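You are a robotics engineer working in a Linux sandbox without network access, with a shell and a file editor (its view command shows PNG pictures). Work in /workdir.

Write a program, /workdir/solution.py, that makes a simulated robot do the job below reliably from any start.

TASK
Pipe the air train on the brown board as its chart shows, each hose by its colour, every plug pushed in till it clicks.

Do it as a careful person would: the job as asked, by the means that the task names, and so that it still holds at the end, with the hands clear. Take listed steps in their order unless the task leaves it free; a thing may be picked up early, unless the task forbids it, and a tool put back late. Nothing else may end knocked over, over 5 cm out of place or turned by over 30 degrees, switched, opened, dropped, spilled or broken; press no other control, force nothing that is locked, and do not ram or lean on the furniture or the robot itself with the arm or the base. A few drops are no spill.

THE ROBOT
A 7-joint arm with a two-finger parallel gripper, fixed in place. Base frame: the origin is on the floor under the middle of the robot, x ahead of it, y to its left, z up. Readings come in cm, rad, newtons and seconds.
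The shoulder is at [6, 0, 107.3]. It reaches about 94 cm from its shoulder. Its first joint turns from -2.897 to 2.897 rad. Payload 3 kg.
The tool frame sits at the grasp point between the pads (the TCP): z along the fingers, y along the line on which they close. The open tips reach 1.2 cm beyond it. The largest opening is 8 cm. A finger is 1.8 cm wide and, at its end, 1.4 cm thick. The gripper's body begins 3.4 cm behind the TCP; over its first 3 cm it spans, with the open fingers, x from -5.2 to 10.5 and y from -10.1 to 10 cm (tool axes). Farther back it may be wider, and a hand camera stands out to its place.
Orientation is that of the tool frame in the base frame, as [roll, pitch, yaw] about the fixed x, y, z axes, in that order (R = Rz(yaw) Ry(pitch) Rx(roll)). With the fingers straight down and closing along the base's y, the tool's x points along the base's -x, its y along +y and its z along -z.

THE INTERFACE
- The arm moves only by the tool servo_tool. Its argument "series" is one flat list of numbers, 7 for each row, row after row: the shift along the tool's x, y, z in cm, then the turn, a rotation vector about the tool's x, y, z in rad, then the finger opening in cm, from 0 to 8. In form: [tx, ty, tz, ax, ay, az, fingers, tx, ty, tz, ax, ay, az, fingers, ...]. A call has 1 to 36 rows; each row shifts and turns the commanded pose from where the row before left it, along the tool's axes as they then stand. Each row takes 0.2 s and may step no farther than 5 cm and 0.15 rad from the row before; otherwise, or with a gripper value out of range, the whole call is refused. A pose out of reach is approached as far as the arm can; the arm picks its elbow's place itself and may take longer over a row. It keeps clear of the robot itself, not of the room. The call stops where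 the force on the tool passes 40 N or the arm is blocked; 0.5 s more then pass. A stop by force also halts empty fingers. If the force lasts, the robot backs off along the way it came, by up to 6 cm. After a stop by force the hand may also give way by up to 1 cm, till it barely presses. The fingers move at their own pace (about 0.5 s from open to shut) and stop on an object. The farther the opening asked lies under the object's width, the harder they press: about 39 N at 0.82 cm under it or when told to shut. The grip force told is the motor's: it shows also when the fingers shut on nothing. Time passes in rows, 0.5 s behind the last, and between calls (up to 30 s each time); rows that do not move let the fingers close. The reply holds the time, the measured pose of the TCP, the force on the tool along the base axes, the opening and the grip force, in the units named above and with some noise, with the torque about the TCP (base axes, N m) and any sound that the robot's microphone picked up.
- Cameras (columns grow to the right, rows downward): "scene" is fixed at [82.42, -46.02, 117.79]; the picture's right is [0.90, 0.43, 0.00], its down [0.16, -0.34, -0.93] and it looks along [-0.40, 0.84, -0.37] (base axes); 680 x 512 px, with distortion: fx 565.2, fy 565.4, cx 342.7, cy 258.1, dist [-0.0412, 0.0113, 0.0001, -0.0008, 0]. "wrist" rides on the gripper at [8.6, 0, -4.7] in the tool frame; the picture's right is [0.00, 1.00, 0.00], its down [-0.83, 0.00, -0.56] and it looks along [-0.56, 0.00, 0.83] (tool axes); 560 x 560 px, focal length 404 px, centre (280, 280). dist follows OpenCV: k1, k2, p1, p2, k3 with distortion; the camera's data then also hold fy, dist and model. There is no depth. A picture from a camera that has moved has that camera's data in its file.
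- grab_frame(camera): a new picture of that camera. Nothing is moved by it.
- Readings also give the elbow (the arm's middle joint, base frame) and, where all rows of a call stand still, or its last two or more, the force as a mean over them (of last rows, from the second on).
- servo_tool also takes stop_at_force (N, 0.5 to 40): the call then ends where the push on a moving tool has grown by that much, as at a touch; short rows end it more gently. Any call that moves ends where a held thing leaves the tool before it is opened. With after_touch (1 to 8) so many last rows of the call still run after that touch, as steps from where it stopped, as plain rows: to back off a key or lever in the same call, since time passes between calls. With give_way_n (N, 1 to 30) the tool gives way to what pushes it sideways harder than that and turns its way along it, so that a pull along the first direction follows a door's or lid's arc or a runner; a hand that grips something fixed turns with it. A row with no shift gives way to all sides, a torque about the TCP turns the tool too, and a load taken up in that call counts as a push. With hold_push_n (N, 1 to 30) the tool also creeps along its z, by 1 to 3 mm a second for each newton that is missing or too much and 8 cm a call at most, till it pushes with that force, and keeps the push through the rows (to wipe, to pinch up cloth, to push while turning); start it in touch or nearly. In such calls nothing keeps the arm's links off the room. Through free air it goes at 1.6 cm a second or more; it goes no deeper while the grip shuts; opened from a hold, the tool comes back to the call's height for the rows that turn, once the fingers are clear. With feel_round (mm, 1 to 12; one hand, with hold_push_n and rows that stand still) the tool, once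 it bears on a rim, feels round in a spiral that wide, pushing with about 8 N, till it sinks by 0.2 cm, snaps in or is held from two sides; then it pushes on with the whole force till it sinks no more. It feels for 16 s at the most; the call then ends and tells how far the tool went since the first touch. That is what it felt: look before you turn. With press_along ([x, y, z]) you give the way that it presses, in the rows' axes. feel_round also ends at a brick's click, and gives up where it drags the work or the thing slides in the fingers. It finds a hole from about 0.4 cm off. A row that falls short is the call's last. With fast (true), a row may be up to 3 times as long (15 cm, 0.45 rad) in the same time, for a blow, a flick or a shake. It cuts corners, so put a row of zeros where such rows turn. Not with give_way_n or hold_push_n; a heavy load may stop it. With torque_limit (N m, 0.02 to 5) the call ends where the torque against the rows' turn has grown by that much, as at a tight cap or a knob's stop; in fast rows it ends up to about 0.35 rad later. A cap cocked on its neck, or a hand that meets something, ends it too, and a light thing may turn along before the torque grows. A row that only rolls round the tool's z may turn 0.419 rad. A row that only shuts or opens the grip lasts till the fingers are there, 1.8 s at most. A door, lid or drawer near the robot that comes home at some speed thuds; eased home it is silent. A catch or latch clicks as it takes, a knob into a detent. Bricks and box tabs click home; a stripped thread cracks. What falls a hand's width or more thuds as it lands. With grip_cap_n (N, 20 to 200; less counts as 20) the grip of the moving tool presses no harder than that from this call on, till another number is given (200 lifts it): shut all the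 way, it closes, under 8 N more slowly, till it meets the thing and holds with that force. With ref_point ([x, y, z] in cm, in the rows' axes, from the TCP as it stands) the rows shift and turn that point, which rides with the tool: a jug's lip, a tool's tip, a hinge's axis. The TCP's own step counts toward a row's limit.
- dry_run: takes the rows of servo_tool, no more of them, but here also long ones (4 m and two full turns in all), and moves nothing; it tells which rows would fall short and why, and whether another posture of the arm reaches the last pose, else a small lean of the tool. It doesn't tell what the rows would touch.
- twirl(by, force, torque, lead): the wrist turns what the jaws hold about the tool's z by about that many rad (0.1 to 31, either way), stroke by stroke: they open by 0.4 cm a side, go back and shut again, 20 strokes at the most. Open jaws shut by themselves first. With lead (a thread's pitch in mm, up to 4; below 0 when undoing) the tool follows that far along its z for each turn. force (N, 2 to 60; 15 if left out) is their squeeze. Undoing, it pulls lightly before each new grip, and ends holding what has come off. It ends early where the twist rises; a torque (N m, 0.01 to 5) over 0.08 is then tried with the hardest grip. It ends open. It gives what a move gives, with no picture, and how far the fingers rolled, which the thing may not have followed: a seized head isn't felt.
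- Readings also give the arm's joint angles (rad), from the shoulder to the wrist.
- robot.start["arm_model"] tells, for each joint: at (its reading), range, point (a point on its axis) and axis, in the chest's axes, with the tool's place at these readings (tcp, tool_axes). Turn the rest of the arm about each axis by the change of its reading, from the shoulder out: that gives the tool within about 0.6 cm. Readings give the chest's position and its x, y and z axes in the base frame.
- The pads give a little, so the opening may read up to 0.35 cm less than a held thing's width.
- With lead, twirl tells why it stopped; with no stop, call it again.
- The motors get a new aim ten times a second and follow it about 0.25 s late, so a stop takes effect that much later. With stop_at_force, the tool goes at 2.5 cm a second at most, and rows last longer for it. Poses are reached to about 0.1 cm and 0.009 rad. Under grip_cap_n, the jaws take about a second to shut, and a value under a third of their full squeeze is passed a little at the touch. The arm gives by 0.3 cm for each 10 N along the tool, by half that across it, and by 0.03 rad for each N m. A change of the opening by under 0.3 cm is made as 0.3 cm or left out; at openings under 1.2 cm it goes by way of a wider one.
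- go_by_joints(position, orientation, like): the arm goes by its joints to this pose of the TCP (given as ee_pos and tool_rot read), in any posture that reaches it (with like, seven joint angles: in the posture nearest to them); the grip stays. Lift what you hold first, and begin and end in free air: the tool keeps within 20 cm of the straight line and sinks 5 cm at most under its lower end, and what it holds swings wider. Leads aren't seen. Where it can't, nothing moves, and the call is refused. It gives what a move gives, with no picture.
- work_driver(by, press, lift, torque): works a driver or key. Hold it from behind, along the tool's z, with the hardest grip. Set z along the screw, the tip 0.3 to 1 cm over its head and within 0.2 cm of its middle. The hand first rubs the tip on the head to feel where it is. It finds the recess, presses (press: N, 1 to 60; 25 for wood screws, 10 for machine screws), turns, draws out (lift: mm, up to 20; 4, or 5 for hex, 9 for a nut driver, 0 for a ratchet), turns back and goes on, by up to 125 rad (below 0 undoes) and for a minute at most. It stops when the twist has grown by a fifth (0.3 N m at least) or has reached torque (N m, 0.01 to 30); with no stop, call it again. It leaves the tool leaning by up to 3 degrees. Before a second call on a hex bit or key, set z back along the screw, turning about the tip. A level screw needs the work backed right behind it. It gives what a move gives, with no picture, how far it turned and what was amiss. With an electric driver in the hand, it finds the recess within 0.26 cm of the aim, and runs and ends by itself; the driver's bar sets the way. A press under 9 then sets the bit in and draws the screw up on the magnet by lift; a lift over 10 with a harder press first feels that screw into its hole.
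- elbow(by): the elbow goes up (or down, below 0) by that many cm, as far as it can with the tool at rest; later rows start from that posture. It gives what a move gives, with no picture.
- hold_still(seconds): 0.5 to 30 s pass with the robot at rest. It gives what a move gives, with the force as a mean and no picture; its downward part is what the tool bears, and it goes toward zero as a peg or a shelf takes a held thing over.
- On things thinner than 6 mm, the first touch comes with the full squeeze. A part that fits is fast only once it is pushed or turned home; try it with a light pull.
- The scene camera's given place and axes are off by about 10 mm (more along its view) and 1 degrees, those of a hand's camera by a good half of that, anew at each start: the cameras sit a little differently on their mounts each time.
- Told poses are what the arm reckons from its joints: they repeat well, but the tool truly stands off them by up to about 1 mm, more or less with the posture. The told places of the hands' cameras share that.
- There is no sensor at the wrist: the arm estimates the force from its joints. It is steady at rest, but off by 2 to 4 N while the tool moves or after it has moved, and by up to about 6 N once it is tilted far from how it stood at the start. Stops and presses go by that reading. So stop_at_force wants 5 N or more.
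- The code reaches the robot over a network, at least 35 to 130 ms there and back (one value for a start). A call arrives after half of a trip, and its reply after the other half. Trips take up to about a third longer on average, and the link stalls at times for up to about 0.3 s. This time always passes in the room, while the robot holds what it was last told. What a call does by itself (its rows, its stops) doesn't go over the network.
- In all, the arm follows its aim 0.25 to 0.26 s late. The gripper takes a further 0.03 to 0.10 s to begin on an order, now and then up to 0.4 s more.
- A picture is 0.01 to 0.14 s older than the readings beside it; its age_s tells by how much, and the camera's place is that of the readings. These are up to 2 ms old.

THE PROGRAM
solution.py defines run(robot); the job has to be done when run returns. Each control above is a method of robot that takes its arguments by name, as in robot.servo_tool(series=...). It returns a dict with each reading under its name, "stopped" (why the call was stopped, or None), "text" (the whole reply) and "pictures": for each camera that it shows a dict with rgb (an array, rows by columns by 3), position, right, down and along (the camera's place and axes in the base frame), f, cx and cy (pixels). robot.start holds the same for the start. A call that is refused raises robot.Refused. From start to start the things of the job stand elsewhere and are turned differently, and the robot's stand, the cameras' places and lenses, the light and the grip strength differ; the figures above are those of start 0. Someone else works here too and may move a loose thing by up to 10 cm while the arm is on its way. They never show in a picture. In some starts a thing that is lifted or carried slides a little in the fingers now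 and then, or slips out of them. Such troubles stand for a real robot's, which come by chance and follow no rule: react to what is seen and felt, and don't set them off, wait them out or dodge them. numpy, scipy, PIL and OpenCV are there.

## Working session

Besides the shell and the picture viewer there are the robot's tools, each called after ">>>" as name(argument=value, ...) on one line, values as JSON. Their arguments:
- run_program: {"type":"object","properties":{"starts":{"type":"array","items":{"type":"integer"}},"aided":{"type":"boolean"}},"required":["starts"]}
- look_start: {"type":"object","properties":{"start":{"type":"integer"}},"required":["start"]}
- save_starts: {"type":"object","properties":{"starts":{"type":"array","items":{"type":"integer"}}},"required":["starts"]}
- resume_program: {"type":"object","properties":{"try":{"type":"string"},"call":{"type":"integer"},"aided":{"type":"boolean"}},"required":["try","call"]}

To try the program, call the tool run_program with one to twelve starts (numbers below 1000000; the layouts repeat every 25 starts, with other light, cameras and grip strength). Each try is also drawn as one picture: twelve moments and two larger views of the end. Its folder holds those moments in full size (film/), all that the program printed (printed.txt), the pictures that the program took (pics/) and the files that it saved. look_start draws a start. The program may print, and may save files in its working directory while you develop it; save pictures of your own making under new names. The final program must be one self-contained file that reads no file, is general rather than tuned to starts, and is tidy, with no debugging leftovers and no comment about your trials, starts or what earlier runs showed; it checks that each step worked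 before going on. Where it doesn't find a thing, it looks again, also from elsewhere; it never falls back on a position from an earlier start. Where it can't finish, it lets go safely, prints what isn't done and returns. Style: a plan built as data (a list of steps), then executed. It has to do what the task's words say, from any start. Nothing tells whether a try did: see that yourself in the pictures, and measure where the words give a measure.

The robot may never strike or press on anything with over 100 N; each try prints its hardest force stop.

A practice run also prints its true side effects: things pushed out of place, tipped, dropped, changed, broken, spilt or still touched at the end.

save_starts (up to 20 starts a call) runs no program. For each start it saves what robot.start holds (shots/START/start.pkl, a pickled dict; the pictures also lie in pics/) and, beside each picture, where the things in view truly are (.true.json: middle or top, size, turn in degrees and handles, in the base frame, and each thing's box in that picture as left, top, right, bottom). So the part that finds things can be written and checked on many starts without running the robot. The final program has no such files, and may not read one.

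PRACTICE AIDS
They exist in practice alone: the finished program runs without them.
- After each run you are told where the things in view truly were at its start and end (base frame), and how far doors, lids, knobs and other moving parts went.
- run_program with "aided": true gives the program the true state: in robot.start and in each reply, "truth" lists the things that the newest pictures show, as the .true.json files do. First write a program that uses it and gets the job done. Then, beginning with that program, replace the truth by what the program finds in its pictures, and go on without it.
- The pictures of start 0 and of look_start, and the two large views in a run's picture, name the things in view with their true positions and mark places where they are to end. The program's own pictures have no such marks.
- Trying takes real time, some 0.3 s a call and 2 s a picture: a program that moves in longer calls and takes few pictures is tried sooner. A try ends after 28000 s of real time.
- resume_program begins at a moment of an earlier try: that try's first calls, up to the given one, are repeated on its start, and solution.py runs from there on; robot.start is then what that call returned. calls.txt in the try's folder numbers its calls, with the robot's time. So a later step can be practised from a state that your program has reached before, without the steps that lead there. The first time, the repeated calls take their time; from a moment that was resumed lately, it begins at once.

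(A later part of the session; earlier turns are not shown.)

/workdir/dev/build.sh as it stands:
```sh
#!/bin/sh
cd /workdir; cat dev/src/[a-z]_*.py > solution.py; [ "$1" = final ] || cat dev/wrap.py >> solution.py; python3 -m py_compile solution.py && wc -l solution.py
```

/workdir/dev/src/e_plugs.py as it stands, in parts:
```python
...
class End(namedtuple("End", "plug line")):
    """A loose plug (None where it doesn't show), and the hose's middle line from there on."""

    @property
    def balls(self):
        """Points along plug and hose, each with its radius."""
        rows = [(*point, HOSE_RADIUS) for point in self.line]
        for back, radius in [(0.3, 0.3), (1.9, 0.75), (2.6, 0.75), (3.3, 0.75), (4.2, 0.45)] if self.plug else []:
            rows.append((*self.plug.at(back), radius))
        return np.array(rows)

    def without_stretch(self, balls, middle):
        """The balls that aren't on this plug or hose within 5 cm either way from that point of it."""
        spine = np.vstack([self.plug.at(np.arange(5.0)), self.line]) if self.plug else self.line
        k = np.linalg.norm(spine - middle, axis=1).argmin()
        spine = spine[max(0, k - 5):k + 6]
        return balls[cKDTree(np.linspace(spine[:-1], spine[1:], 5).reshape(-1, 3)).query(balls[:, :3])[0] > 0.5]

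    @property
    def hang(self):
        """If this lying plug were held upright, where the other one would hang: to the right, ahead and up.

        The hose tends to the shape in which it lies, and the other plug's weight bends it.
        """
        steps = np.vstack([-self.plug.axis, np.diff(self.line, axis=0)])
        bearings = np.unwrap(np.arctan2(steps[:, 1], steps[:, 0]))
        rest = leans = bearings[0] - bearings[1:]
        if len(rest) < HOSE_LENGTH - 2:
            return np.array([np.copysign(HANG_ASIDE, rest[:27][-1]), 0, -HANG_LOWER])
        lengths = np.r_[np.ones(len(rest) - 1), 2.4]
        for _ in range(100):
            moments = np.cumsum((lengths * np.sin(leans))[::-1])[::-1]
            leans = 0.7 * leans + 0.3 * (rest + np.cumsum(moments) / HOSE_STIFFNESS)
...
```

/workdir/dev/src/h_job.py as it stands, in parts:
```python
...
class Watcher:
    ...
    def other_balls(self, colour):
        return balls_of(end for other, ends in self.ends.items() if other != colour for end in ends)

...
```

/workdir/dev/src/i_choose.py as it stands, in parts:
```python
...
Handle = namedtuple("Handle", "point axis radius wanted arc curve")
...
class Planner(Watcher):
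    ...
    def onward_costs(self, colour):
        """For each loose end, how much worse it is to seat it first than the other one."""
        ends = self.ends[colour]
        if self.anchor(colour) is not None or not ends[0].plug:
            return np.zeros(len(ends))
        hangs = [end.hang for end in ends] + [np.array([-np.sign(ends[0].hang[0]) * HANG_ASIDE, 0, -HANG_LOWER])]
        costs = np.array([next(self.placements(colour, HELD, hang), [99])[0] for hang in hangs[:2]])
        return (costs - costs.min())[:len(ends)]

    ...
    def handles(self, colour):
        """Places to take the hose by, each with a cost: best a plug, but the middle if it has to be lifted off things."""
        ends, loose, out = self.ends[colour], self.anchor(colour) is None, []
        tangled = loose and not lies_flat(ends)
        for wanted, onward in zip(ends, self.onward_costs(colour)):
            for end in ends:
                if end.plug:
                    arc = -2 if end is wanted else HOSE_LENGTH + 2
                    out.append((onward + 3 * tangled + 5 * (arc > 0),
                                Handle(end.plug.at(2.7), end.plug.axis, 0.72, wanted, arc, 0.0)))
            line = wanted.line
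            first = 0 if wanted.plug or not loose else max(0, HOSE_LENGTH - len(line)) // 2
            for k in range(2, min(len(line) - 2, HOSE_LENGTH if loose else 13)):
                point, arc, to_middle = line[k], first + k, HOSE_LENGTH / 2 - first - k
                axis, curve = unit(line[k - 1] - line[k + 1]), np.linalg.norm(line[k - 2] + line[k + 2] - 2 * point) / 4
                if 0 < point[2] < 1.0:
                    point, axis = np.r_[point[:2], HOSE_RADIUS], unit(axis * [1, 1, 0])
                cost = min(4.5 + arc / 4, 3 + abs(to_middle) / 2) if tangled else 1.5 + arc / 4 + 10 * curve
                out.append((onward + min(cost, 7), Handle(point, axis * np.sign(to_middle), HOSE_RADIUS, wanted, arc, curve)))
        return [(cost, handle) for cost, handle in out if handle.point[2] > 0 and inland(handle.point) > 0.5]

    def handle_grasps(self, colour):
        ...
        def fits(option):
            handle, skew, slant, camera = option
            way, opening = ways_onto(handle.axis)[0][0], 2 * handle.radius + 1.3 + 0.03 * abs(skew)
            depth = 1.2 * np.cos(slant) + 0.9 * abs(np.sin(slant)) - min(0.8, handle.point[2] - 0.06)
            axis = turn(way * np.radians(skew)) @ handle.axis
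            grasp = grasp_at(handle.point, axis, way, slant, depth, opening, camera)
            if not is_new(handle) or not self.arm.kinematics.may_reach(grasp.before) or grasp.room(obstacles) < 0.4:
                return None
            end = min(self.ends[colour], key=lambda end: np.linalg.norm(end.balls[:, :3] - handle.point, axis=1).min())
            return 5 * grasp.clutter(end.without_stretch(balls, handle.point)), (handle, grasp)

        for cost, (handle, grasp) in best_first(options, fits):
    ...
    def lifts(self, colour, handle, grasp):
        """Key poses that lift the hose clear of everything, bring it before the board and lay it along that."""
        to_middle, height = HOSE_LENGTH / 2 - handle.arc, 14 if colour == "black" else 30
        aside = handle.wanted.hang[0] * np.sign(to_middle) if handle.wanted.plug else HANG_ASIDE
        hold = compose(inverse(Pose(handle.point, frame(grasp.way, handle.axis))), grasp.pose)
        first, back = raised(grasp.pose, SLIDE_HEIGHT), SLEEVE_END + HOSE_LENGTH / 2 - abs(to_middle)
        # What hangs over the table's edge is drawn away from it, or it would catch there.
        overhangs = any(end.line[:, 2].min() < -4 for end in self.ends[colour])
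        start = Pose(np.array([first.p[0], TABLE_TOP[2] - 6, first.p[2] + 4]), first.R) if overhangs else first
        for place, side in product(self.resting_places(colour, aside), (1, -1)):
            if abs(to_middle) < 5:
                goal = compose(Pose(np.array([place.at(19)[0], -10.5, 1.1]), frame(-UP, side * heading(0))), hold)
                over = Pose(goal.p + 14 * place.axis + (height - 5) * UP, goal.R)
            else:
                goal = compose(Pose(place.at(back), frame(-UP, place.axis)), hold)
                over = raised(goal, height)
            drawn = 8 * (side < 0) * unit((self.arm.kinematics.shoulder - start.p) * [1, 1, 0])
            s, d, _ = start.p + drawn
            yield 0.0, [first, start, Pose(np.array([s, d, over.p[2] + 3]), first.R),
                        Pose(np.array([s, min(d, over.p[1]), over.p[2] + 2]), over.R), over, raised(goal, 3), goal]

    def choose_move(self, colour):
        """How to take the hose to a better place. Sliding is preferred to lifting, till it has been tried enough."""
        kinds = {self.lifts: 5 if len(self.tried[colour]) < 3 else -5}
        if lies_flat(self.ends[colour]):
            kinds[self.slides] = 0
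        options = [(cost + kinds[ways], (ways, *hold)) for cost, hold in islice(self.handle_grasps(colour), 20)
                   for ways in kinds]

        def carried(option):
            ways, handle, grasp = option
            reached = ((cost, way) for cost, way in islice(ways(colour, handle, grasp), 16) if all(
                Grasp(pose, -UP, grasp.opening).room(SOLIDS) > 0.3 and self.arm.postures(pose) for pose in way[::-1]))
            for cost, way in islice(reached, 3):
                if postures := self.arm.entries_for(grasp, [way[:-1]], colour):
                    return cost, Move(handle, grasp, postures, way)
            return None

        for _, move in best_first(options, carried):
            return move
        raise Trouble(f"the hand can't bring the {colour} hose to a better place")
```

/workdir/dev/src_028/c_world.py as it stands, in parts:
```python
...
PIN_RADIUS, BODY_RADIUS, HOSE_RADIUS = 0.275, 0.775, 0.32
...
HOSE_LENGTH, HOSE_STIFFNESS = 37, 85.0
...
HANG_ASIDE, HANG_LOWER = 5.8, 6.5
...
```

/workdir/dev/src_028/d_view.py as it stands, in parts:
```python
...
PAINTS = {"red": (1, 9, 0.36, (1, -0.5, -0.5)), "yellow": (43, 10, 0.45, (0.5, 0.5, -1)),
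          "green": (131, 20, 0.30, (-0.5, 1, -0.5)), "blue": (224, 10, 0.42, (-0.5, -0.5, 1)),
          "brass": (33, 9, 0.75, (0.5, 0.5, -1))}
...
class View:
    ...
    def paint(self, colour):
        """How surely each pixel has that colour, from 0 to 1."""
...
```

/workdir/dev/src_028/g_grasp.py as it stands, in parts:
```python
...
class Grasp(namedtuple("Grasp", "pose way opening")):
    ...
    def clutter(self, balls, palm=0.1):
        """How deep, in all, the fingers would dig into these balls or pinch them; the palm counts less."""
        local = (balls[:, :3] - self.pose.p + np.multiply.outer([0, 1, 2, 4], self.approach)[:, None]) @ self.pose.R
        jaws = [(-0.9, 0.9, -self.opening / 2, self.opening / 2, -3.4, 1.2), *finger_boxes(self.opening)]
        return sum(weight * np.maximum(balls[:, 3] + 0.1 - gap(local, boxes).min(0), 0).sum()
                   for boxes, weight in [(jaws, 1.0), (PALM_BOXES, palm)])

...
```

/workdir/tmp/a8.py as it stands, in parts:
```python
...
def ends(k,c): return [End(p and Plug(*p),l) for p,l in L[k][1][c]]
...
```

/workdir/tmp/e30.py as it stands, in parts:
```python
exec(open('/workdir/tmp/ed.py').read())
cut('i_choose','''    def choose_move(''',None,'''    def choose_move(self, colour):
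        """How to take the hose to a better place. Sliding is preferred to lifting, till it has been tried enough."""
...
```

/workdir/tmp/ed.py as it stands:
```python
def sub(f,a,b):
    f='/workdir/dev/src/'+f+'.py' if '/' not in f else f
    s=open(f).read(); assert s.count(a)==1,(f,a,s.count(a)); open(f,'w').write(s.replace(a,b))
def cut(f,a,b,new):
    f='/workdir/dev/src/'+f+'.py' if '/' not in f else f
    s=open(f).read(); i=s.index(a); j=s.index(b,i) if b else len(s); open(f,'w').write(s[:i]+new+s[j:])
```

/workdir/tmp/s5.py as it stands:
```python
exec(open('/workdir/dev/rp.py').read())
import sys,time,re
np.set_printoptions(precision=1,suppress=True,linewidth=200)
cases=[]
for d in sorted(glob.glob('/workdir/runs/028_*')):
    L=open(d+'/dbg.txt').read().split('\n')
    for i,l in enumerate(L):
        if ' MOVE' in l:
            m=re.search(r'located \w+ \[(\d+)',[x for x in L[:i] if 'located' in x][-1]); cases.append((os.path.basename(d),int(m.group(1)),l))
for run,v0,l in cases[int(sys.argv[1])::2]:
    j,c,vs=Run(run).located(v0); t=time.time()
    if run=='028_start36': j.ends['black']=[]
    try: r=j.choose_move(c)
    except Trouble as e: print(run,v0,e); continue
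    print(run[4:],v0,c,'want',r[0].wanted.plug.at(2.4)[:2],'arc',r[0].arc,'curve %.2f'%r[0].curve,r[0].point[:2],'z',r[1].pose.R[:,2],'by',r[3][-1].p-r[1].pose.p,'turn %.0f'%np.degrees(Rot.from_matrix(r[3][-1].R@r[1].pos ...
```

```bash
cd /workdir; cat > tmp/e1.py <<'E'
exec(open('/workdir/tmp/ed.py').read())
sub('e_plugs','''    @property
    def hang(self):
        """If this lying plug were held upright, where the other one would hang: to the right, ahead and up.

        The hose tends to the shape in which it lies, and the other plug's weight bends it.
        """
        steps = np.vstack([-self.plug.axis, np.diff(self.line, axis=0)])
        bearings = np.unwrap(np.arctan2(steps[:, 1], steps[:, 0]))
        rest = leans = bearings[0] - bearings[1:]
        if len(rest) < HOSE_LENGTH - 2:
            return np.array([np.copysign(HANG_ASIDE, rest[:27][-1]), 0, -HANG_LOWER])
''','''    @property
    def turns(self):
        """How far the lying hose has turned to the right of its plug, at each cm."""
        steps = np.vstack([-self.plug.axis, np.diff(self.line, axis=0)])
        bearings = np.unwrap(np.arctan2(steps[:, 1], steps[:, 0]))
        return bearings[0] - bearings[1:]

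    @property
    def side(self):
        """1 if the hose bends to the right from here on, -1 if to the left."""
        return np.copysign(1, self.turns[:27][-1]) if self.plug else 1.0

    @property
    def hang(self):
        """If this lying plug were held upright, where the other one would hang: to the right, ahead and up.

        The hose tends to the shape in which it lies, and the other plug's weight bends it.
        """
        rest = leans = self.turns
        if len(rest) < HOSE_LENGTH - 2 or self.line[:, 2].min() < -2:
            return np.array([self.side * HANG_ASIDE, 0, -HANG_LOWER])
''')
sub('i_choose','''        aside = handle.wanted.hang[0] * np.sign(to_middle) if handle.wanted.plug else HANG_ASIDE
''','''        aside = handle.wanted.side * np.sign(to_middle)
''')
sub('i_choose','''np.array([-np.sign(ends[0].hang[0]) * HANG_ASIDE, 0, -HANG_LOWER])''','''np.array([-ends[0].side * HANG_ASIDE, 0, -HANG_LOWER])''')
sub('i_choose','''            return 5 * grasp.clutter(end.without_stretch(balls, handle.point)), (handle, grasp)
''','''            clutter = grasp.clutter(end.without_stretch(balls, handle.point))
            return 5 * clutter + 4 * sum(map(grasp.resembles, self.missed)), (handle, grasp)
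''')
sub('i_choose','''        """How to take the hose to a better place. Sliding is preferred to lifting, till it has been tried enough."""
        kinds = {self.lifts: 5 if len(self.tried[colour]) < 3 else -5}
''','''        """How to take the hose to a better place.

        Sliding is preferred till it has been tried enough: a hose that is lifted may take along one that crosses it.
        """
        line = self.ends[colour][0].line
        crossed = (np.linalg.norm(self.other_balls(colour)[:, None, :2] - line[:, :2], axis=2) < 0.8).any()
        kinds = {self.lifts: (5 if len(self.tried[colour]) < 3 else -5) + 4 * crossed}
''')
E
python tmp/e1.py; dev/build.sh; (python tmp/s5.py 0 > tmp/o0.txt 2>&1 & python tmp/s5.py 1 > tmp/o1.txt 2>&1; wait); cat tmp/o0.txt tmp/o1.txt | cut -c1-210; awk 'length>120{print FILENAME": "FNR}' dev/src/*
```

```text
1979 solution.py
start25 64 blue want [52.8 -2.1] arc -2 curve 0.00 [52.9 -1.8] z [ 0.  0. -1.] by [  1.5 -11.2   0. ] turn 6 top 5 5s | was arc -2 by [ 1.49 -11.19 0. ] turn 6 top 5 2s
start28 59 blue want [50.3 -2.1] arc -2 curve 0.00 [50.2 -1.8] z [-0.1  0.4 -0.9] by [ 7.5 -9.7  0. ] turn 6 top 6 5s | was arc -2 by [ 7.53 -9.7 0. ] turn 6 top 6 2s
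start29 26 red want [ 7.9 -8.7] arc 14 curve 0.13 [ -4.3 -19.8] z [ 0.  0. -1.] by [-4.7  9.3  0.8] turn 43 top 30 3s | was arc 14 by [-4.67 4.77 0.78] turn 43 top 30 3s
start29 62 green want [69.6 -9.5] arc 11 curve 0.05 [58.6 -2.4] z [-0.3  0.2 -0.9] by [-49.4 -12.6   0.8] turn 35 top 35 7s | was arc 11 by [-52.58 -12.62 0.78] turn 125 top 30 5s
start33 63 blue want [ 37.7 -16.7] arc 2 curve 0.04 [ 40.6 -13.1] z [ 0.  0. -1.] by [16.8  5.2  0. ] turn 84 top 5 3s | was arc 2 by [16.77 5.18 0. ] turn 84 top 5 1s
start35 90 blue want [47.9 -5.2] arc -2 curve 0.00 [48.  -4.9] z [ 0.   0.4 -0.9] by [ 7.9 -7.9  0. ] turn 18 top 6 7s | was arc -2 by [ 7.85 -7.89 0. ] turn 18 top 6 5s
start36 121 blue want [47.5 -8.4] arc -2 curve 0.00 [47.6 -8.1] z [ 0.  0. -1.] by [ 8.6 -4.8  0. ] turn 18 top 5 5s | was arc -2 by [ 8.62 -4.78 0. ] turn 18 top 5 3s
start39 45 green want [59.4  5.5] arc -2 curve 0.00 [59.2  5.7] z [-0.  0. -1.] by [  6.6 -16.4   0. ] turn -12 top 5 4s | was arc -2 by [ 6.64 -16.39 0. ] turn -12 top 5 1s
start56 31 yellow want [28.4 -9. ] arc 9 curve 0.02 [39.7 -8.7] z [-0.4  0.1 -0.9] by [ 8.8 -7.5 -0. ] turn -24 top 6 3s | was arc 18 by [10.52 -7.27 -0. ] turn -12 top 5 1s
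start56 75 blue want [ 53.  -13.3] arc 2 curve 0.09 [ 49.8 -10.6] z [ 0.  0. -1.] by [-3.   1.6  0.8] turn -132 top 35 6s | was arc 2 by [-3. -0.36 0.78] turn -132 top 35 8s
start57 17 red want [  6.  -10.1] arc -2 curve 0.00 [  5.7 -10. ] z [-0.5  0.6 -0.7] by [42.1 -5.   0.4] turn -152 top 35 5s | was arc 19 by [ 5.55 -19.5 -0. ] turn 54 top 5 2s
start27 59 blue want [49.2 -3.3] arc -2 curve 0.00 [49.3 -3. ] z [ 0.   0.7 -0.7] by [ -6.5 -12.    0.4] turn -68 top 35 4s | was arc -2 by [ -6.51 -11.99 0.38] turn -68 top 35 5s
start29 22 red want [  6.  -14.6] arc 5 curve 0.00 [ -0.8 -11.3] z [-0.3  0.3 -0.9] by [50.6 -3.7  0.8] turn -157 top 35 5s | was arc 19 by [ 4.27 -5.69 0.78] turn 15 top 30 4s
start29 58 green want [ 65.2 -13.3] arc 8 curve 0.04 [58.3 -5.7] z [-0.3  0.3 -0.9] by [ 2.5  1.5 -0. ] turn 12 top 6 3s | was arc 8 by [ 2.54 1.51 -0. ] turn 12 top 6 3s
start33 45 green want [ 58.2 -12.4] arc 2 curve 0.02 [56.5 -8.2] z [ 0.  0. -1.] by [3.9 0.4 0. ] turn 12 top 5 2s | was arc 2 by [3.9 0.41 0. ] turn 12 top 5 1s
start35 36 yellow want [25.2 -9.9] arc 24 curve 0.14 [ 41.2 -11.4] z [-0.7 -0.1 -0.7] by [20.  -0.8 -0. ] turn 0 top 6 7s | was arc 18 by [ -4.67 -19.29 -0. ] turn -54 top 5 2s
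start36 85 green want [58.4  1.8] arc -2 curve 0.00 [58.5  2.1] z [ 0.  0. -1.] by [ -2.2 -12.    0. ] turn -6 top 5 3s | was arc -2 by [ -2.17 -11.95 0. ] turn -6 top 5 1s
start37 45 blue want [50.4 -1.9] arc -2 curve 0.00 [50.2 -1.8] z [-0.3  0.2 -0.9] by [-27.9 -13.3  -0.4] turn 38 top 35 5s | was arc -2 by [-27.91 -13.32 -0.38] turn 38 top 35 4s
start39 68 blue want [45.7 -8.5] arc 3 curve 0.02 [51.3 -8. ] z [ 0.  0. -1.] by [ 0.3  3.1 -0. ] turn -18 top 5 3s | was arc 18 by [ -4.65 -11.56 0.78] turn 153 top 30 5s
start56 71 blue want [45.6 -7.7] arc -2 curve 0.00 [45.4 -7.4] z [ 0. -0. -1.] by [ 7.4 -5.7  0. ] turn 12 top 5 3s | was arc -2 by [ 7.39 -5.68 0. ] turn 12 top 5 2s
start56 79 blue want [ 43. -10.] arc 8 curve 0.00 [ 52.8 -12.2] z [ 0.  0. -1.] by [-1.6 -2.5  0. ] turn 12 top 5 2s | was arc 2 by [-1.57 -3.63 0. ] turn 12 top 5 1s
start57 49 blue want [49.7 -3.6] arc -2 curve 0.00 [49.8 -3.3] z [-0.   0.5 -0.9] by [ -0.4 -12.1   0. ] turn 6 top 6 5s | was arc -2 by [ -0.37 -12.15 0. ] turn 6 top 6 3s
dev/src/d_view.py: 110
dev/src/i_choose.py: 161
dev/src/i_choose.py: 178
```

```bash
cd /workdir; sed -n 105,112p dev/src/d_view.py; cat > tmp/e1.py <<'E'
exec(open('/workdir/tmp/ed.py').read())
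sub('i_choose','''"""Places to take the hose by, each with a cost: best a plug, but the middle if it has to be lifted off things."""''','''"""Places to take the hose by, with costs: best a plug, but the middle if it has to be lifted off things."""''')
sub('i_choose','''                out.append((onward + min(cost, 7), Handle(point, axis * np.sign(to_middle), HOSE_RADIUS, wanted, arc, curve)))
''','''                handle = Handle(point, axis * np.sign(to_middle), HOSE_RADIUS, wanted, arc, curve)
                out.append((onward + min(cost, 7), handle))
''')
E
python tmp/e1.py; cat dev/src/b_kin.py dev/src/d_view.py
```

```text
        return self._thickness[colour]

    def foreign(self, colour):
        """How surely a hose of another colour covers each pixel."""
        if colour not in self._foreign:
            others = np.max([self.paint(other) for other in [*PAINTS, "black"] if other not in (colour, "brass")], axis=0)
            self._foreign[colour] = cv2.dilate(others, np.ones((3, 3)))
        return self._foreign[colour]


# ---------------------------------------------------------------- the arm's kinematics

class Kinematics:
    """Postures and joint paths from the arm model that the robot tells."""

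    def __init__(self, start, origin):
        model = start["arm_model"]
        chest = compose(inverse(origin), Pose(np.array(start["chest position"]), np.array(start["chest axes"]).T))
        self.rest = np.array(model["at"])
        self.low, self.high = np.array(model["range"]).T
        # Farther than this, the elbow would come to the mast behind the robot, or the hand to the forearm.
        self.high[0], self.low[1], self.low[5] = 2.45, -0.75, -0.3
        self.points = np.array(model["point"]) @ chest.R.T + chest.p
        self.axes = unit(model["axis"]) @ chest.R.T
        self.tcp = chest.R @ np.array(model["tcp"]) + chest.p
        self.tool = Rot.from_matrix(chest.R @ np.array(model["tool_axes"]).T).as_matrix()
        self.skew = np.array([np.cross(np.eye(3), a) for a in self.axes])
        self.shoulder, self.chest = self.points[0], chest

    def forward(self, Q):
        """For each posture: the tool's place and axes, and each joint's point and axis."""
        d = (np.atleast_2d(Q) - self.rest)[..., None, None]
        E = np.eye(3) + np.sin(d) * self.skew + (1 - np.cos(d)) * (self.skew @ self.skew)
        R, t = np.eye(3)[None], np.zeros(3)
        P, A = np.empty((2, len(E), 7, 3))
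        for i in range(7):
            P[:, i], A[:, i] = R @ self.points[i] + t, R @ self.axes[i]
            R = R @ E[:, i]
            t = P[:, i] - R @ self.points[i]
        return R @ self.tcp + t, R @ self.tool, P, A

    def margin(self, Q):
        return np.minimum(Q - self.low, self.high - Q).min(-1)

    def may_reach(self, pose, spare=0.0):
        """A quick test of whether the wrist's middle can come within the stretched arm's length."""
        flange = pose.p - 20.7 * pose.R[:, 2] - self.shoulder
        along = flange @ pose.R[:, 2]
        return np.hypot(along, np.sqrt(flange @ flange - along ** 2) - 8.8) < 71.0 - spare

    def fold(self, P, A):
        """How far the forearm keeps from the upper arm, and how that changes with the joints."""
        forearm, upper_arm = P[:, 5] + 3.8 * A[:, 5] - 15.7 * A[:, 4], P[:, 1] + 2.6 * A[:, 1] + 18.5 * A[:, 2]
        slope = (np.cross(A, forearm[:, None] - P) * unit(forearm - upper_arm)[:, None]).sum(2)
        return np.linalg.norm(forearm - upper_arm, axis=1) - 18.5, slope * [0, 0, 1, 1, 1, 0, 0]

    def _miss(self, Q, p, R):
        """How far the tool is off the poses (cm, rad) and the arm folded too tightly; and the slopes of these."""
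        p1, R1, P, A = self.forward(Q)
        room, slope = self.fold(P, A)
        error = np.c_[p1 - p, Rot.from_matrix(R1 @ np.swapaxes(R, -1, -2)).as_rotvec(), np.minimum(room - 1, 0)]
        slopes = np.concatenate([np.cross(A, p1[:, None] - P), A, (slope * (room < 1)[:, None])[..., None]], 2)
        return error, slopes.transpose(0, 2, 1)

    def _strain(self, Q):
        """How far each joint stands in the zone near its stops, signed."""
        return np.maximum(Q - self.high + 0.45, 0) + np.minimum(Q - self.low - 0.45, 0)

    def postures(self, pose):
        """Different postures that reach the pose, the freest first."""
        bearing = np.arctan2(*((pose.p - self.shoulder) @ self.chest.R)[1::-1])
        seeds = [[bearing - side, 0.3 + 0.5 * side ** 2, side, 2.2, wrist, 0.9, roll]
                 for side in (0, 0.6, -0.6, 1.2, -1.2) for wrist in (0, -2, 2) for roll in (-2.6, -0.8, 1.2)]
        Q = np.clip(seeds, self.low + 0.1, self.high - 0.1)
        weight = np.array([1, 1, 1, 30, 30, 30, 1.0])
        for k in range(45):
            error, J = self._miss(Q, pose.p, pose.R)
            error, J, strain = error * weight, J * weight[:, None], self._strain(Q)
            ease = (4.0 if k < 38 else 0.0) * (strain != 0)
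            H = J.transpose(0, 2, 1) @ J + np.eye(7) * (ease + 1.0)[:, None]
            step = -np.linalg.solve(H, (np.einsum("nij,ni->nj", J, error) + ease * strain)[..., None])[..., 0]
            step /= np.maximum(1, np.abs(step).max(1, keepdims=True) / 0.4)
            Q = np.clip(Q + step, self.low + 0.06, self.high - 0.06)
        Q = Q[np.linalg.norm(self._miss(Q, pose.p, pose.R)[0] * weight, axis=1) < 0.1]
        found = []
        for q in Q[np.argsort((self._strain(Q) ** 2).sum(1))]:
            if all(np.abs(q - other).max() > 0.45 for other in found):
                found.append(q)
        return found

    def nudged(self, q, pose):
        """The posture that q becomes if the tool goes straight to a pose nearby."""
        return self.follow([pose], q, q, True)[0][0]

    def follow(self, poses, first, last, steady):
        """A smooth joint path between two postures that keeps to the poses as well as it can.

        Unless steady, the tool may turn freely on the way. Returns the path and its cost.
        """
        n = len(poses)
        p, R = np.array([x.p for x in poses]), np.array([x.R for x in poses])
        Q = first + (last - first) * np.linspace(1 / n, 1, n)[:, None]
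        weight = np.tile(np.repeat([1.0, 10.0, 4.0] if steady else [0.7, 1.0, 4.0], [3, 3, 1]), (n, 1))
        weight[-1, :6] = np.repeat([20, 200], 3)
        ease, smooth, tie = 6.0, 12.0, 100.0
        for _ in range(30):
            error, J = self._miss(Q, p, R)
            error, J, strain = error * weight, J * weight[..., None], self._strain(Q)
            steps = np.diff(np.vstack([first, Q]), axis=0)
            slope = np.einsum("nij,ni->nj", J, error) + ease * strain + smooth * steps
            slope[:-1] -= smooth * steps[1:]
            slope[-1] += tie * (Q[-1] - last)
            stuck = ((Q <= self.low + 0.06) & (slope > 0)) | ((Q >= self.high - 0.06) & (slope < 0))
            H = J.transpose(0, 2, 1) @ J + np.eye(7) * (ease * (strain != 0) + 2 * smooth + 1e6 * stuck)[:, None]
            H[-1] += np.eye(7) * (tie - smooth)
            band = np.zeros((8, 7 * n))
            for k in range(7):
                band[k].reshape(n, 7)[:, :7 - k] = np.diagonal(H, -k, 1, 2)
            band[7, :-7] = -smooth
            step = -solveh_banded(band[:7 * n], slope.ravel(), lower=True).reshape(n, 7)
            Q = np.clip(Q + step / max(1, np.abs(step).max() / 0.3), self.low + 0.06, self.high - 0.06)
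        error = self._miss(Q, p, R)[0] * weight
        steps = np.diff(np.vstack([first, Q]), axis=0)
        strain = (self._strain(Q) ** 2).sum(1)
        return Q, (error ** 2).sum() + ease * (strain.sum() + 24 * strain[-1]) + smooth * (steps ** 2).sum()


# ---------------------------------------------------------------- pictures

# Hue and its leeway in degrees, least saturation, and the mix of R, G, B that is zero on grey.
PAINTS = {"red": (1, 9, 0.36, (1, -0.5, -0.5)), "yellow": (43, 10, 0.45, (0.5, 0.5, -1)),
          "green": (131, 20, 0.30, (-0.5, 1, -0.5)), "blue": (224, 10, 0.42, (-0.5, -0.5, 1)),
          "brass": (33, 9, 0.75, (0.5, 0.5, -1))}


def ramp(x, at, width):
    return np.clip((x - at) / width + 0.5, 0, 1)


def sample(image, uv):
    return map_coordinates(image, [uv[..., 1], uv[..., 0]], order=1, mode="nearest")


def white_of(rgb):
    """The colour that grey things have in this picture."""
    pixels = rgb[::4, ::4].reshape(-1, 3).astype(float)
    top = pixels.max(1)
    grey = pixels[(np.ptp(pixels, axis=1) < 0.25 * top) & (top > 60) & (top < 240)]
    return np.median(grey / grey.mean(1, keepdims=True), 0) * np.median(grey)


def told_pose(picture):
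    axes = np.column_stack([picture[k] for k in ("right", "down", "along")])
    return Pose(np.array(picture["position"], float), Rot.from_matrix(axes).as_matrix())


class View:
    """A picture of the hand camera, with the camera's true pose and the tool's."""

    def __init__(self, picture, camera, tool, opening):
        self.rgb, self.camera, self.tool, self.opening = picture["rgb"], camera, tool, opening
        self.focal, self.centre = picture["f"], np.array([picture["cx"], picture["cy"]]) - 0.5
        self._paint, self._chroma, self._thickness, self._foreign = {}, {}, {}, {}

    def project(self, points):
        """Pixels and depths."""
        local = (points - self.camera.p) @ self.camera.R
        depth = np.maximum(local[..., 2], 0.01)
        return self.centre + self.focal * local[..., :2] / depth[..., None], depth

    def rays(self, uv):
        return np.concatenate([(uv - self.centre) / self.focal, np.ones_like(uv[..., :1])], -1) @ self.camera.R.T

    @cached_property
    def balanced(self):
        return cv2.GaussianBlur(self.rgb.astype(np.float32), (0, 0), 0.7) / white_of(self.rgb).astype(np.float32)

    @cached_property
    def hsv(self):
        return cv2.split(cv2.cvtColor(self.balanced, cv2.COLOR_RGB2HSV))

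    @cached_property
    def horizon(self):
        """For every fourth pixel, the depth at which a finger or a unit blocks the sight."""
        rows, columns = self.rgb.shape[:2]
        rays = self.rays(np.stack(np.meshgrid(np.arange(0, columns, 4), np.arange(0, rows, 4)), -1) + 1.5)
        nearest = np.full(rays.shape[:2], np.inf)
        for boxes, pose in [(OPAQUE, Pose(np.zeros(3), np.eye(3))), (finger_boxes(self.opening), self.tool)]:
            eye, slopes = (self.camera.p - pose.p) @ pose.R, 1 / (rays @ pose.R + 1e-9)
            for box in np.reshape(boxes, (-1, 3, 2)):
                a, b = (box[:, 0] - eye) * slopes, (box[:, 1] - eye) * slopes
                enter, leave = np.minimum(a, b).max(-1), np.maximum(a, b).min(-1)
                nearest = np.where((enter < leave) & (enter > 0), np.minimum(nearest, enter), nearest)
        return nearest

    def sight(self, points):
        """Pixels and depths of the points, and whether each is in plain view."""
        uv, depth = self.project(points)
        inside = (uv > 1).all(-1) & (uv < np.array(self.rgb.shape[1::-1]) - 2).all(-1) & (depth > 2)
        cell = (uv * inside[..., None] / 4).astype(int)
        return uv, depth, inside & (depth < self.horizon[cell[..., 1], cell[..., 0]] + 0.5)

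    def paint(self, colour):
        """How surely each pixel has that colour, from 0 to 1."""
        if colour not in self._paint:
            hue, saturation, value = self.hsv
            if colour == "black":
                self._paint[colour] = ramp(-value, -0.52, 0.16) * ramp(-saturation * value, -0.11, 0.06)
            else:
                middle, leeway, least, _ = PAINTS[colour]
                off = np.abs((hue - middle + 180) % 360 - 180)
                self._paint[colour] = ramp(-off, -leeway, 6) * ramp(saturation, least, 0.2) * ramp(value, 0.08, 0.06)
            if colour == "brass":
                self._paint[colour] = np.maximum(self._paint[colour], self.paint("yellow"))
        return self._paint[colour]

    def chroma(self, colour):
        """A picture that steps down evenly across the outline of a thing of that colour."""
        if colour not in self._chroma:
            mix = PAINTS[colour][3] if colour in PAINTS else (-0.25, -0.25, -0.25)
            self._chroma[colour] = self.balanced @ np.array(mix, np.float32)
        return self._chroma[colour]

    def thickness(self, colour):
        """Each pixel's distance from the outline of that colour's patches; below zero outside them."""
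        if colour not in self._thickness:
            mask = (self.paint(colour) > 0.4).astype(np.uint8)
            inside, outside = (cv2.distanceTransform(part, cv2.DIST_L2, 5) for part in (mask, 1 - mask))
            self._thickness[colour] = inside - np.minimum(outside, 999) + 1 - mask
        return self._thickness[colour]

    def foreign(self, colour):
        """How surely a hose of another colour covers each pixel."""
        if colour not in self._foreign:
            others = np.max([self.paint(other) for other in [*PAINTS, "black"] if other not in (colour, "brass")], axis=0)
            self._foreign[colour] = cv2.dilate(others, np.ones((3, 3)))
        return self._foreign[colour]


# ---------------------------------------------------------------- finding the board

def find_rings(view):
    """Pixel centres of the sockets: brass rings round a dark hole, on a white face."""
    image = view.balanced
    warmth = (image[..., 0] - image[..., 2]) / (image[..., 0] + image[..., 2] + 0.14)
    mask = ((warmth > 0.16) & (image.mean(2) > 0.28)).astype(np.uint8)
    outlines, family = cv2.findContours(mask, cv2.RETR_CCOMP, cv2.CHAIN_APPROX_NONE)
    angles, radii = np.linspace(0, 2 * np.pi, 48, endpoint=False), np.linspace(0, 1.5, 61)
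    blue, centres = np.ascontiguousarray(image[..., 2]), []
    for outline, (_, _, child, parent) in zip(outlines, family[0] if outlines else []):
        if parent >= 0 or child < 0 or not 20 < len(outline) < 300:
            continue
        centre, (a, b), slant = cv2.fitEllipse(outline)
        if min(a, b) < 0.3 * max(a, b) or abs(cv2.contourArea(outline) / (np.pi * a * b / 4) - 1) > 0.12:
            continue
        spokes = np.c_[a / 2 * np.cos(angles), b / 2 * np.sin(angles)] @ turn(UP * np.radians(slant))[:2, :2].T
        light = sample(blue, centre + spokes[:, None] * radii[:, None])
        white, brass = np.median(light[:, 54:58]), np.median(light[:, 33:37])
        if np.median(light[:, :8]) > 0.6 * white or white < 1.4 * brass:
            continue
        half = (white + brass) / 2
        step = 35 + np.argmax(light[:, 35:] > half, axis=1)
        k = np.flatnonzero(step > 35)
        if len(k) >= 44:
            before, after = light[k, step[k] - 1], light[k, step[k]]
            rim = centre + spokes[k] * (radii[step[k] - 1] + 0.025 * (half - before) / (after - before))[:, None]
            centres.append(cv2.fitEllipse(rim.astype(np.float32))[0])
    return np.reshape(centres, (-1, 2))


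def guess_board(view, shoulder):
    """The board's pose from one picture of most of its sockets, or None."""
    row, rings = np.array(list(SOCKETS.values())), find_rings(view)
    if len(rings) < 6:
        return None
    rays, eye = view.rays(rings), view.camera.p
    spots = eye[:2] + rays[:, None, :2] * ((TABLE + row[:, 2] - eye[2]) / rays[:, None, 2])[..., None]
    best, pose = 5.5, None
    for (i, j), (a, b) in product(permutations(range(len(rings)), 2), combinations(range(len(row)), 2)):
        along = (spots[j, b] - spots[i, a]) / (row[b, 0] - row[a, 0])
        scale, first = np.linalg.norm(along), spots[i, a] - along * row[a, 0]
        if abs(scale - 1) > 0.07 or (first - shoulder[:2]) @ [-along[1], along[0]] < 0:
            continue
        misses = np.linalg.norm(spots - (first + row[:, :1] * along), axis=2).min(1)
        votes = np.exp(-(misses / 0.3) ** 2).sum()
        if votes > best:
            middle = row[:, 0].mean() * (along - unit(along))
            best, pose = votes, Pose(np.r_[first + middle, TABLE], frame(UP, np.r_[along, 0]))
    return pose


def match_rings(view, leeway):
    """The sockets that the view shows, and the pixel of each."""
    row, rings = np.array(list(SOCKETS.values())), find_rings(view)
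    misses = np.linalg.norm(np.cross(row - view.camera.p, unit(view.rays(rings))[:, None]), axis=2)
    near = misses.min(1) < leeway
    return row[misses.argmin(1)[near]], rings[near]


def calibrate(views):
    """Corrections to the camera's mount and to the board's pose, from the sockets in several views."""
    seen = [(view, *match_rings(view, 1.8)) for view in views]

    def misses(x):
        out = [x[:3] / 0.6 * 0.3, x[3:6] / 0.012 * 0.3, x[8:9] / 0.5 * 0.3]
        for view, sockets, pixels in seen:
            camera = compose(view.camera, Pose(x[:3], turn(x[3:6])))
            local = (sockets @ turn(UP * x[9]).T + x[6:9] - camera.p) @ camera.R
            out.append((view.centre + view.focal * local[:, :2] / local[:, 2:] - pixels).ravel())
        return np.concatenate(out)

    fit = least_squares(misses, np.zeros(10), loss="soft_l1", f_scale=0.5)
    if sum(len(pixels) for _, _, pixels in seen) < 25 or np.median(np.abs(fit.fun)) > 1.5:
        raise Trouble("the sockets in the pictures don't agree")
    return Pose(fit.x[:3], turn(fit.x[3:6])), Pose(fit.x[6:9], turn(UP * fit.x[9]))
```

```bash
cd /workdir; cat > tmp/e1.py <<'E'
exec(open('/workdir/tmp/ed.py').read())
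sub('d_view','''            others = np.max([self.paint(other) for other in [*PAINTS, "black"] if other not in (colour, "brass")], axis=0)
            self._foreign[colour] = cv2.dilate(others, np.ones((3, 3)))
''','''            others = [self.paint(other) for other in [*PAINTS, "black"] if other not in (colour, "brass")]
            self._foreign[colour] = cv2.dilate(np.max(others, axis=0), np.ones((3, 3)))
''')
E
python tmp/e1.py; dev/build.sh;  awk 'length>120{print FILENAME": "FNR}' dev/src/*; cp -r dev/src dev/src_030
```

```text
1980 solution.py
```

>>> run_program(starts=[104,107,106,110,114,102,111,108], aided=true)

```text
start 104: the program ran to its end; ended at 850 s after 597 calls; force stops 0; side effects: none; picture: runs/030_start104/film.png
truly, at the start (base frame, cm): blue air hose middle [66.5, 9.2, 74.6]; blue hose plug middle [56.6, 2.5, 74.8], turned -49.0 degrees; blue hose plug middle [55.7, 7.5, 74.8], turned -68.0 degrees; red air hose middle [21.4, 43.4, 74.4]; red hose plug middle [28.2, 33.5, 74.7], turned 5.0 degrees; red hose plug middle [23.4, 32.7, 74.7], turned 10.0 degrees; yellow air hose middle [44.5, 21.1, 74.4]; yellow hose plug middle [33.5, 25.2, 74.7], turned -129.0 degrees; yellow hose plug middle [36.5, 29.0, 74.7], turned -133.0 degrees; green air hose middle [70.6, 2.4, 75.0]; green hose plug middle [68.4, -8.6, 75.0], turned 154.0 degrees; green hose plug middle [66.6, -7.6, 74.8], turned 159.0 degrees; black air hose middle [18.2, 59.2, 76.9]; black hose plug middle [5.2, 53.3, 74.7], turned -68.0 degrees; air train chart middle [49.0, 56.8, 87.3], turned -37.0 degrees
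truly, at the end (base frame, cm): blue air hose middle [35.5, 43.7, 96.3]; blue hose plug middle [40.4, 38.2, 86.2], turned 94.0 degrees; blue hose plug middle [31.7, 46.9, 84.6], turned 80.0 degrees; red air hose middle [44.3, 38.3, 93.5]; red hose plug middle [34.4, 44.2, 84.6], turned -9.0 degrees; red hose plug middle [49.9, 28.7, 86.2], turned 3.0 degrees; yellow air hose middle [48.3, 31.7, 95.9]; yellow hose plug middle [52.6, 26.1, 86.1], turned 95.0 degrees; yellow hose plug middle [43.9, 34.8, 84.2], turned 99.0 degrees; green air hose middle [52.7, 26.8, 94.5]; green hose plug middle [46.5, 32.0, 84.2], turned -106.0 degrees; green hose plug middle [57.3, 21.3, 84.1], turned -91.0 degrees; black air hose middle [26.6, 46.8, 91.4]; black hose plug middle [37.7, 40.9, 86.1], turned 49.0 degrees
pipe the green hose: the open hand stopped short of its grasp | all nine plugs are in

start 107: the program ran to its end; ended at 781 s after 585 calls; force stops 0; side effects: none; picture: runs/030_start107/film.png
truly, at the start (base frame, cm): blue air hose middle [80.5, 16.8, 74.6]; blue hose plug middle [71.3, 9.3, 74.8], turned 28.0 degrees; blue hose plug middle [70.0, 13.6, 74.8], turned 29.0 degrees; red air hose middle [28.3, 45.0, 74.4]; red hose plug middle [35.8, 35.5, 74.7], turned 3.0 degrees; red hose plug middle [31.0, 34.9, 74.7], turned 8.0 degrees; yellow air hose middle [45.5, 18.4, 74.4]; yellow hose plug middle [35.9, 25.4, 74.7], turned -145.0 degrees; yellow hose plug middle [40.0, 28.1, 74.7], turned -145.0 degrees; green air hose middle [77.5, 12.0, 74.7]; green hose plug middle [77.3, 0.2, 74.8], turned -11.0 degrees; green hose plug middle [72.4, 2.0, 74.8], turned -17.0 degrees; black air hose middle [24.3, 60.5, 77.0];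 black hose plug middle [10.2, 56.8, 74.7], turned -59.0 degrees
truly, at the end (base frame, cm): blue air hose middle [42.8, 43.9, 96.2]; blue hose plug middle [47.5, 38.2, 86.2], turned 95.0 degrees; blue hose plug middle [38.7, 46.9, 84.6], turned 93.0 degrees; red air hose middle [50.0, 38.4, 94.7]; red hose plug middle [57.0, 28.7, 86.2], turned 91.0 degrees; red hose plug middle [41.5, 44.2, 84.6], turned 88.0 degrees; yellow air hose middle [54.8, 31.5, 95.9]; yellow hose plug middle [59.7, 26.1, 86.1], turned 95.0 degrees; yellow hose plug middle [51.0, 34.8, 84.2], turned 95.0 degrees; green air hose middle [59.0, 27.4, 94.3]; green hose plug middle [64.4, 21.3, 84.1], turned 90.0 degrees; green hose plug middle [53.6, 32.1, 84.2], turned 73.0 degrees; black air hose middle [36.8, 49.0, 93.0]; black hose plug middle [44.8, 40.9, 86.1], turned 46.0 degrees
pipe the red hose: the red plug is no longer where it was | all nine plugs are in

start 106: the program ran to its end; ended at 1028 s after 686 calls; force stops 0; side effects: none; picture: runs/030_start106/film.png
truly, at the start (base frame, cm): blue air hose middle [75.1, 15.5, 74.4]; blue hose plug middle [72.6, 4.6, 74.8], turned -95.0 degrees; blue hose plug middle [68.2, 6.4, 74.8], turned -101.0 degrees; red hose plug middle [40.8, 26.4, 74.7], turned 34.0 degrees; yellow air hose middle [62.5, 7.6, 74.4]; yellow hose plug middle [53.1, 13.1, 74.7], turned -122.0 degrees; yellow hose plug middle [56.0, 17.1, 74.7], turned 116.0 degrees; green air hose middle [79.1, 7.6, 74.4]; green hose plug middle [80.1, -4.2, 74.7], turned -14.0 degrees; green hose plug middle [75.4, -2.8, 74.7], turned -13.0 degrees
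truly, at the end (base frame, cm): blue air hose middle [45.3, 39.5, 96.1]; blue hose plug middle [42.3, 43.4, 84.7], turned -72.0 degrees; blue hose plug middle [51.0, 34.7, 86.2], turned -84.0 degrees; red air hose middle [54.5, 34.5, 94.5]; red hose plug middle [60.6, 25.2, 86.2], turned 99.0 degrees; red hose plug middle [45.0, 40.7, 84.6], turned 69.0 degrees; yellow air hose middle [59.4, 28.8, 94.6]; yellow hose plug middle [54.5, 31.3, 84.2], turned 57.0 degrees; yellow hose plug middle [63.2, 22.5, 86.1], turned 44.0 degrees; green air hose middle [62.7, 24.5, 94.0]; green hose plug middle [67.9, 17.8, 84.1], turned 94.0 degrees; green hose plug middle [57.1, 28.5, 84.2], turned 67.0 degrees; black air hose middle [40.2, 45.0, 92.8]; black hose plug middle [48.3, 37.4, 86.1], turned 48.0 degrees
pipe the yellow hose: the open hand stopped short of its grasp | pipe the blue hose: the blue plug is no longer where it was | pipe the blue hose: the blue plug doesn't sit right in the fingers | all nine plugs are in

start 110: the program ran to its end; ended at 945 s after 661 calls; force stops 0; side effects: none; picture: runs/030_start110/film.png
truly, at the start (base frame, cm): blue air hose middle [69.2, 18.7, 74.4]; blue hose plug middle [61.9, 9.4, 74.7], turned -57.0 degrees; blue hose plug middle [59.4, 13.6, 74.8], turned -158.0 degrees; red air hose middle [21.3, 40.1, 74.4]; red hose plug middle [31.3, 33.8, 74.7], turned 40.0 degrees; red hose plug middle [27.4, 30.8, 74.7], turned 39.0 degrees; yellow air hose middle [51.2, 14.7, 74.4]; yellow hose plug middle [40.7, 17.6, 74.7], turned -108.0 degrees; yellow hose plug middle [42.5, 22.2, 74.7], turned -149.0 degrees; green air hose middle [66.5, 7.6, 74.4]; green hose plug middle [61.5, -3.2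, 74.7], turned -44.0 degrees; green hose plug middle [58.1, 0.3, 74.7], turned -45.0 degrees; black air hose middle [18.7, 60.8, 76.9]; black hose plug middle [4.9, 57.9, 74.7], turned -66.0 degrees; air train chart middle [55.4, 58.9, 87.3], turned -46.0 degrees
truly, at the end (base frame, cm): blue air hose middle [35.9, 43.8, 96.2]; blue hose plug middle [40.4, 38.2, 86.2], turned 95.0 degrees; blue hose plug middle [31.7, 46.9, 84.6], turned 84.0 degrees; red air hose middle [43.8, 37.8, 94.6]; red hose plug middle [34.4, 44.2, 84.6], turned -98.0 degrees; red hose plug middle [49.9, 28.8, 86.2], turned -54.0 degrees; yellow air hose middle [48.4, 31.9, 94.8]; yellow hose plug middle [43.9, 34.8, 84.2], turned 53.0 degrees; yellow hose plug middle [52.6, 26.1, 86.1], turned 44.0 degrees; green air hose middle [52.0, 27.9, 94.3]; green hose plug middle [57.3, 21.3, 84.1], turned 95.0 degrees; green hose plug middle [46.5, 32.1, 84.1], turned 76.0 degrees; black air hose middle [30.2, 49.1, 92.8]; black hose plug middle [37.7, 40.9, 86.1], turned 47.0 degrees
pipe the yellow hose: the arm finds no clear way to its next pose | all nine plugs are in

start 114: the program ran to its end; ended at 930 s after 649 calls; force stops 0; side effects: none; picture: runs/030_start114/film.png
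truly, at the start (base frame, cm): blue air hose middle [67.8, 23.3, 74.7]; blue hose plug middle [62.4, 12.7, 74.8], turned 142.0 degrees; blue hose plug middle [58.8, 16.7, 74.8], turned 139.0 degrees; red air hose middle [20.7, 40.4, 74.4]; red hose plug middle [32.0, 36.7, 74.7], turned 54.0 degrees; red hose plug middle [28.9, 32.9, 74.7], turned 53.0 degrees; yellow air hose middle [45.5, 24.3, 74.4]; yellow hose plug middle [34.5, 28.8, 74.7], turned -130.0 degrees; yellow hose plug middle [37.8, 32.3, 74.7], turned -131.0 degrees; green air hose middle [75.9, 27.9, 74.5]; green hose plug middle [77.6, 15.9, 74.7], turned -16.0 degrees; green hose plug middle [70.9, 17.8, 74.8], turned 77.0 degrees; black air hose middle [18.2, 66.6, 76.9]; black hose plug middle [6.4, 60.3, 74.7], turned -53.0 degrees
truly, at the end (base frame, cm): blue air hose middle [36.0, 49.9, 96.3]; blue hose plug middle [31.7, 54.0, 84.6], turned -135.0 degrees; blue hose plug middle [40.5, 45.3, 86.1], turned -66.0 degrees; red air hose middle [42.3, 44.9, 95.0]; red hose plug middle [49.9, 35.8, 86.1], turned 98.0 degrees; red hose plug middle [34.4, 51.3, 84.6], turned 80.0 degrees; yellow air hose middle [47.6, 38.5, 95.9]; yellow hose plug middle [52.6, 33.1, 86.1], turned 95.0 degrees; yellow hose plug middle [43.8, 41.9, 84.1], turned 100.0 degrees; green air hose middle [52.0, 34.8, 94.7]; green hose plug middle [57.3, 28.4, 84.1], turned 127.0 degrees; green hose plug middle [46.5, 39.2, 84.1], turned 86.0 degrees; black air hose middle [29.1, 55.7, 92.9]; black hose plug middle [37.7, 48.0, 86.1], turned 49.0 degrees
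pipe the green hose: the fingers closed to 0.00 cm | pipe the green hose: the green plug doesn't sit right in the fingers | pipe the blue hose: the open hand stopped short of its grasp | all nine plugs are in

start 102: the program ran to its end; ended at 807 s after 558 calls; force stops 0; side effects: none; picture: runs/030_start102/film.png
truly, at the start (base frame, cm): blue air hose middle [84.5, 12.9, 74.4]; blue hose plug middle [74.7, 6.1, 74.7], turned -93.0 degrees; blue hose plug middle [73.5, 10.9, 74.7], turned -73.0 degrees; red air hose middle [29.4, 37.3, 74.4]; red hose plug middle [39.1, 30.6, 74.7], turned 37.0 degrees; red hose plug middle [35.1, 27.8, 74.7], turned 36.0 degrees; yellow air hose middle [52.2, 18.8, 74.4]; yellow hose plug middle [40.6, 21.1, 74.7], turned -120.0 degrees; yellow hose plug middle [43.2, 25.2, 74.7], turned -121.0 degrees; green air hose middle [73.9, 7.6, 75.2]; green hose plug middle [69.1, -1.9, 74.7], turned -41.0 degrees; green hose plug middle [65.0, 0.5, 74.7], turned -28.0 degrees; black air hose middle [29.3, 58.9, 77.0]; black hose plug middle [15.4, 59.0, 74.7], turned -58.0 degrees
truly, at the end (base frame, cm): blue air hose middle [46.8, 40.4, 96.2]; blue hose plug middle [51.0, 34.6, 86.1], turned 95.0 degrees; blue hose plug middle [42.3, 43.4, 84.6], turned 89.0 degrees; red air hose middle [54.0, 33.9, 94.5]; red hose plug middle [45.0, 40.7, 84.6], turned -10.0 degrees; red hose plug middle [60.5, 25.2, 86.2], turned -11.0 degrees; yellow air hose middle [58.3, 27.9, 95.9]; yellow hose plug middle [63.2, 22.5, 86.1], turned 97.0 degrees; yellow hose plug middle [54.5, 31.2, 84.2], turned 103.0 degrees; green air hose middle [60.8, 20.9, 92.6]; green hose plug middle [57.1, 28.5, 84.2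], turned 24.0 degrees; green hose plug middle [67.9, 17.8, 84.1], turned 43.0 degrees; black air hose middle [41.0, 45.6, 92.8]; black hose plug middle [48.3, 37.4, 86.1], turned 47.0 degrees
all nine plugs are in

start 111: the program ran to its end; ended at 863 s after 615 calls; force stops 0; side effects: none; picture: runs/030_start111/film.png
truly, at the start (base frame, cm): blue air hose middle [67.1, 16.5, 74.4]; blue hose plug middle [59.6, 7.3, 74.7], turned -57.0 degrees; blue hose plug middle [57.2, 11.5, 74.7], turned -59.0 degrees; red air hose middle [20.2, 43.7, 74.4]; red hose plug middle [29.8, 36.8, 74.7], turned 36.0 degrees; red hose plug middle [25.7, 34.1, 74.7], turned 35.0 degrees; yellow air hose middle [44.2, 21.6, 74.4]; yellow hose plug middle [33.3, 25.5, 74.7], turned -125.0 degrees; yellow hose plug middle [36.2, 29.5, 74.7], turned -131.0 degrees; green air hose middle [81.5, 16.2, 74.4]; green hose plug middle [74.2, 6.9, 74.7], turned -56.0 degrees; green hose plug middle [71.7, 11.0, 74.7], turned -57.0 degrees; black air hose middle [18.0, 62.4, 77.0]; air train chart middle [59.6, 53.0, 87.3], turned -61.0 degrees
truly, at the end (base frame, cm): blue air hose middle [36.1, 43.7, 96.3]; blue hose plug middle [40.4, 38.2, 86.1], turned 87.0 degrees; blue hose plug middle [31.7, 46.9, 84.6], turned 64.0 degrees; red air hose middle [43.5, 36.7, 94.8]; red hose plug middle [34.4, 44.2, 84.6], turned -23.0 degrees; red hose plug middle [49.9, 28.8, 86.2], turned -45.0 degrees; yellow air hose middle [48.6, 31.6, 95.9]; yellow hose plug middle [52.6, 26.0, 86.1], turned 91.0 degrees; yellow hose plug middle [43.9, 34.8, 84.2], turned 100.0 degrees; green air hose middle [51.9, 28.0, 93.9]; green hose plug middle [57.3, 21.3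, 84.1], turned 95.0 degrees; green hose plug middle [46.5, 32.1, 84.1], turned 72.0 degrees; black air hose middle [30.4, 49.0, 92.9]; black hose plug middle [37.7, 40.9, 86.1], turned 47.0 degrees
pipe the red hose: the red plug is no longer where it was | all nine plugs are in

start 108: the program ran to its end; ended at 790 s after 564 calls; force stops 0; side effects: none; picture: runs/030_start108/film.png
truly, at the start (base frame, cm): blue air hose middle [60.2, 15.4, 74.5]; blue hose plug middle [48.4, 14.6, 74.8], turned 12.0 degrees; blue hose plug middle [50.0, 12.1, 74.8], turned 5.0 degrees; red air hose middle [20.0, 43.9, 74.4]; red hose plug middle [30.8, 39.1, 74.7], turned 48.0 degrees; red hose plug middle [27.4, 35.6, 74.7], turned 47.0 degrees; yellow air hose middle [47.5, 23.6, 74.4]; yellow hose plug middle [37.7, 30.3, 74.7], turned -143.0 degrees; yellow hose plug middle [41.6, 33.1, 74.7], turned -144.0 degrees; green air hose middle [70.1, 11.8, 74.4]; green hose plug middle [67.6, 0.5, 74.7], turned -32.0 degrees; green hose plug middle [65.8, 1.9, 74.7], turned -20.0 degrees; black air hose middle [21.4, 64.3, 76.9]; black hose plug middle [7.1, 61.5, 74.7], turned -65.0 degrees
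truly, at the end (base frame, cm): blue air hose middle [39.5, 46.2, 96.3]; blue hose plug middle [35.2, 50.5, 84.6], turned -95.0 degrees; blue hose plug middle [44.0, 41.7, 86.1], turned -102.0 degrees; red air hose middle [46.0, 41.2, 95.1]; red hose plug middle [53.4, 32.3, 86.1], turned 99.0 degrees; red hose plug middle [37.9, 47.8, 84.6], turned 68.0 degrees; yellow air hose middle [51.1, 34.9, 95.9]; yellow hose plug middle [56.1, 29.6, 86.1], turned 92.0 degrees; yellow hose plug middle [47.4, 38.3, 84.1], turned 101.0 degrees; green air hose middle [55.5, 30.9, 94.8]; green hose plug middle [60.9, 24.8, 84.1], turned 95.0 degrees; green hose plug middle [50.1, 35.6, 84.1], turned 84.0 degrees; black air hose middle [33.1, 52.3, 93.0]; black hose plug middle [41.3, 44.4, 86.1], turned 47.0 degrees
all nine plugs are in
```

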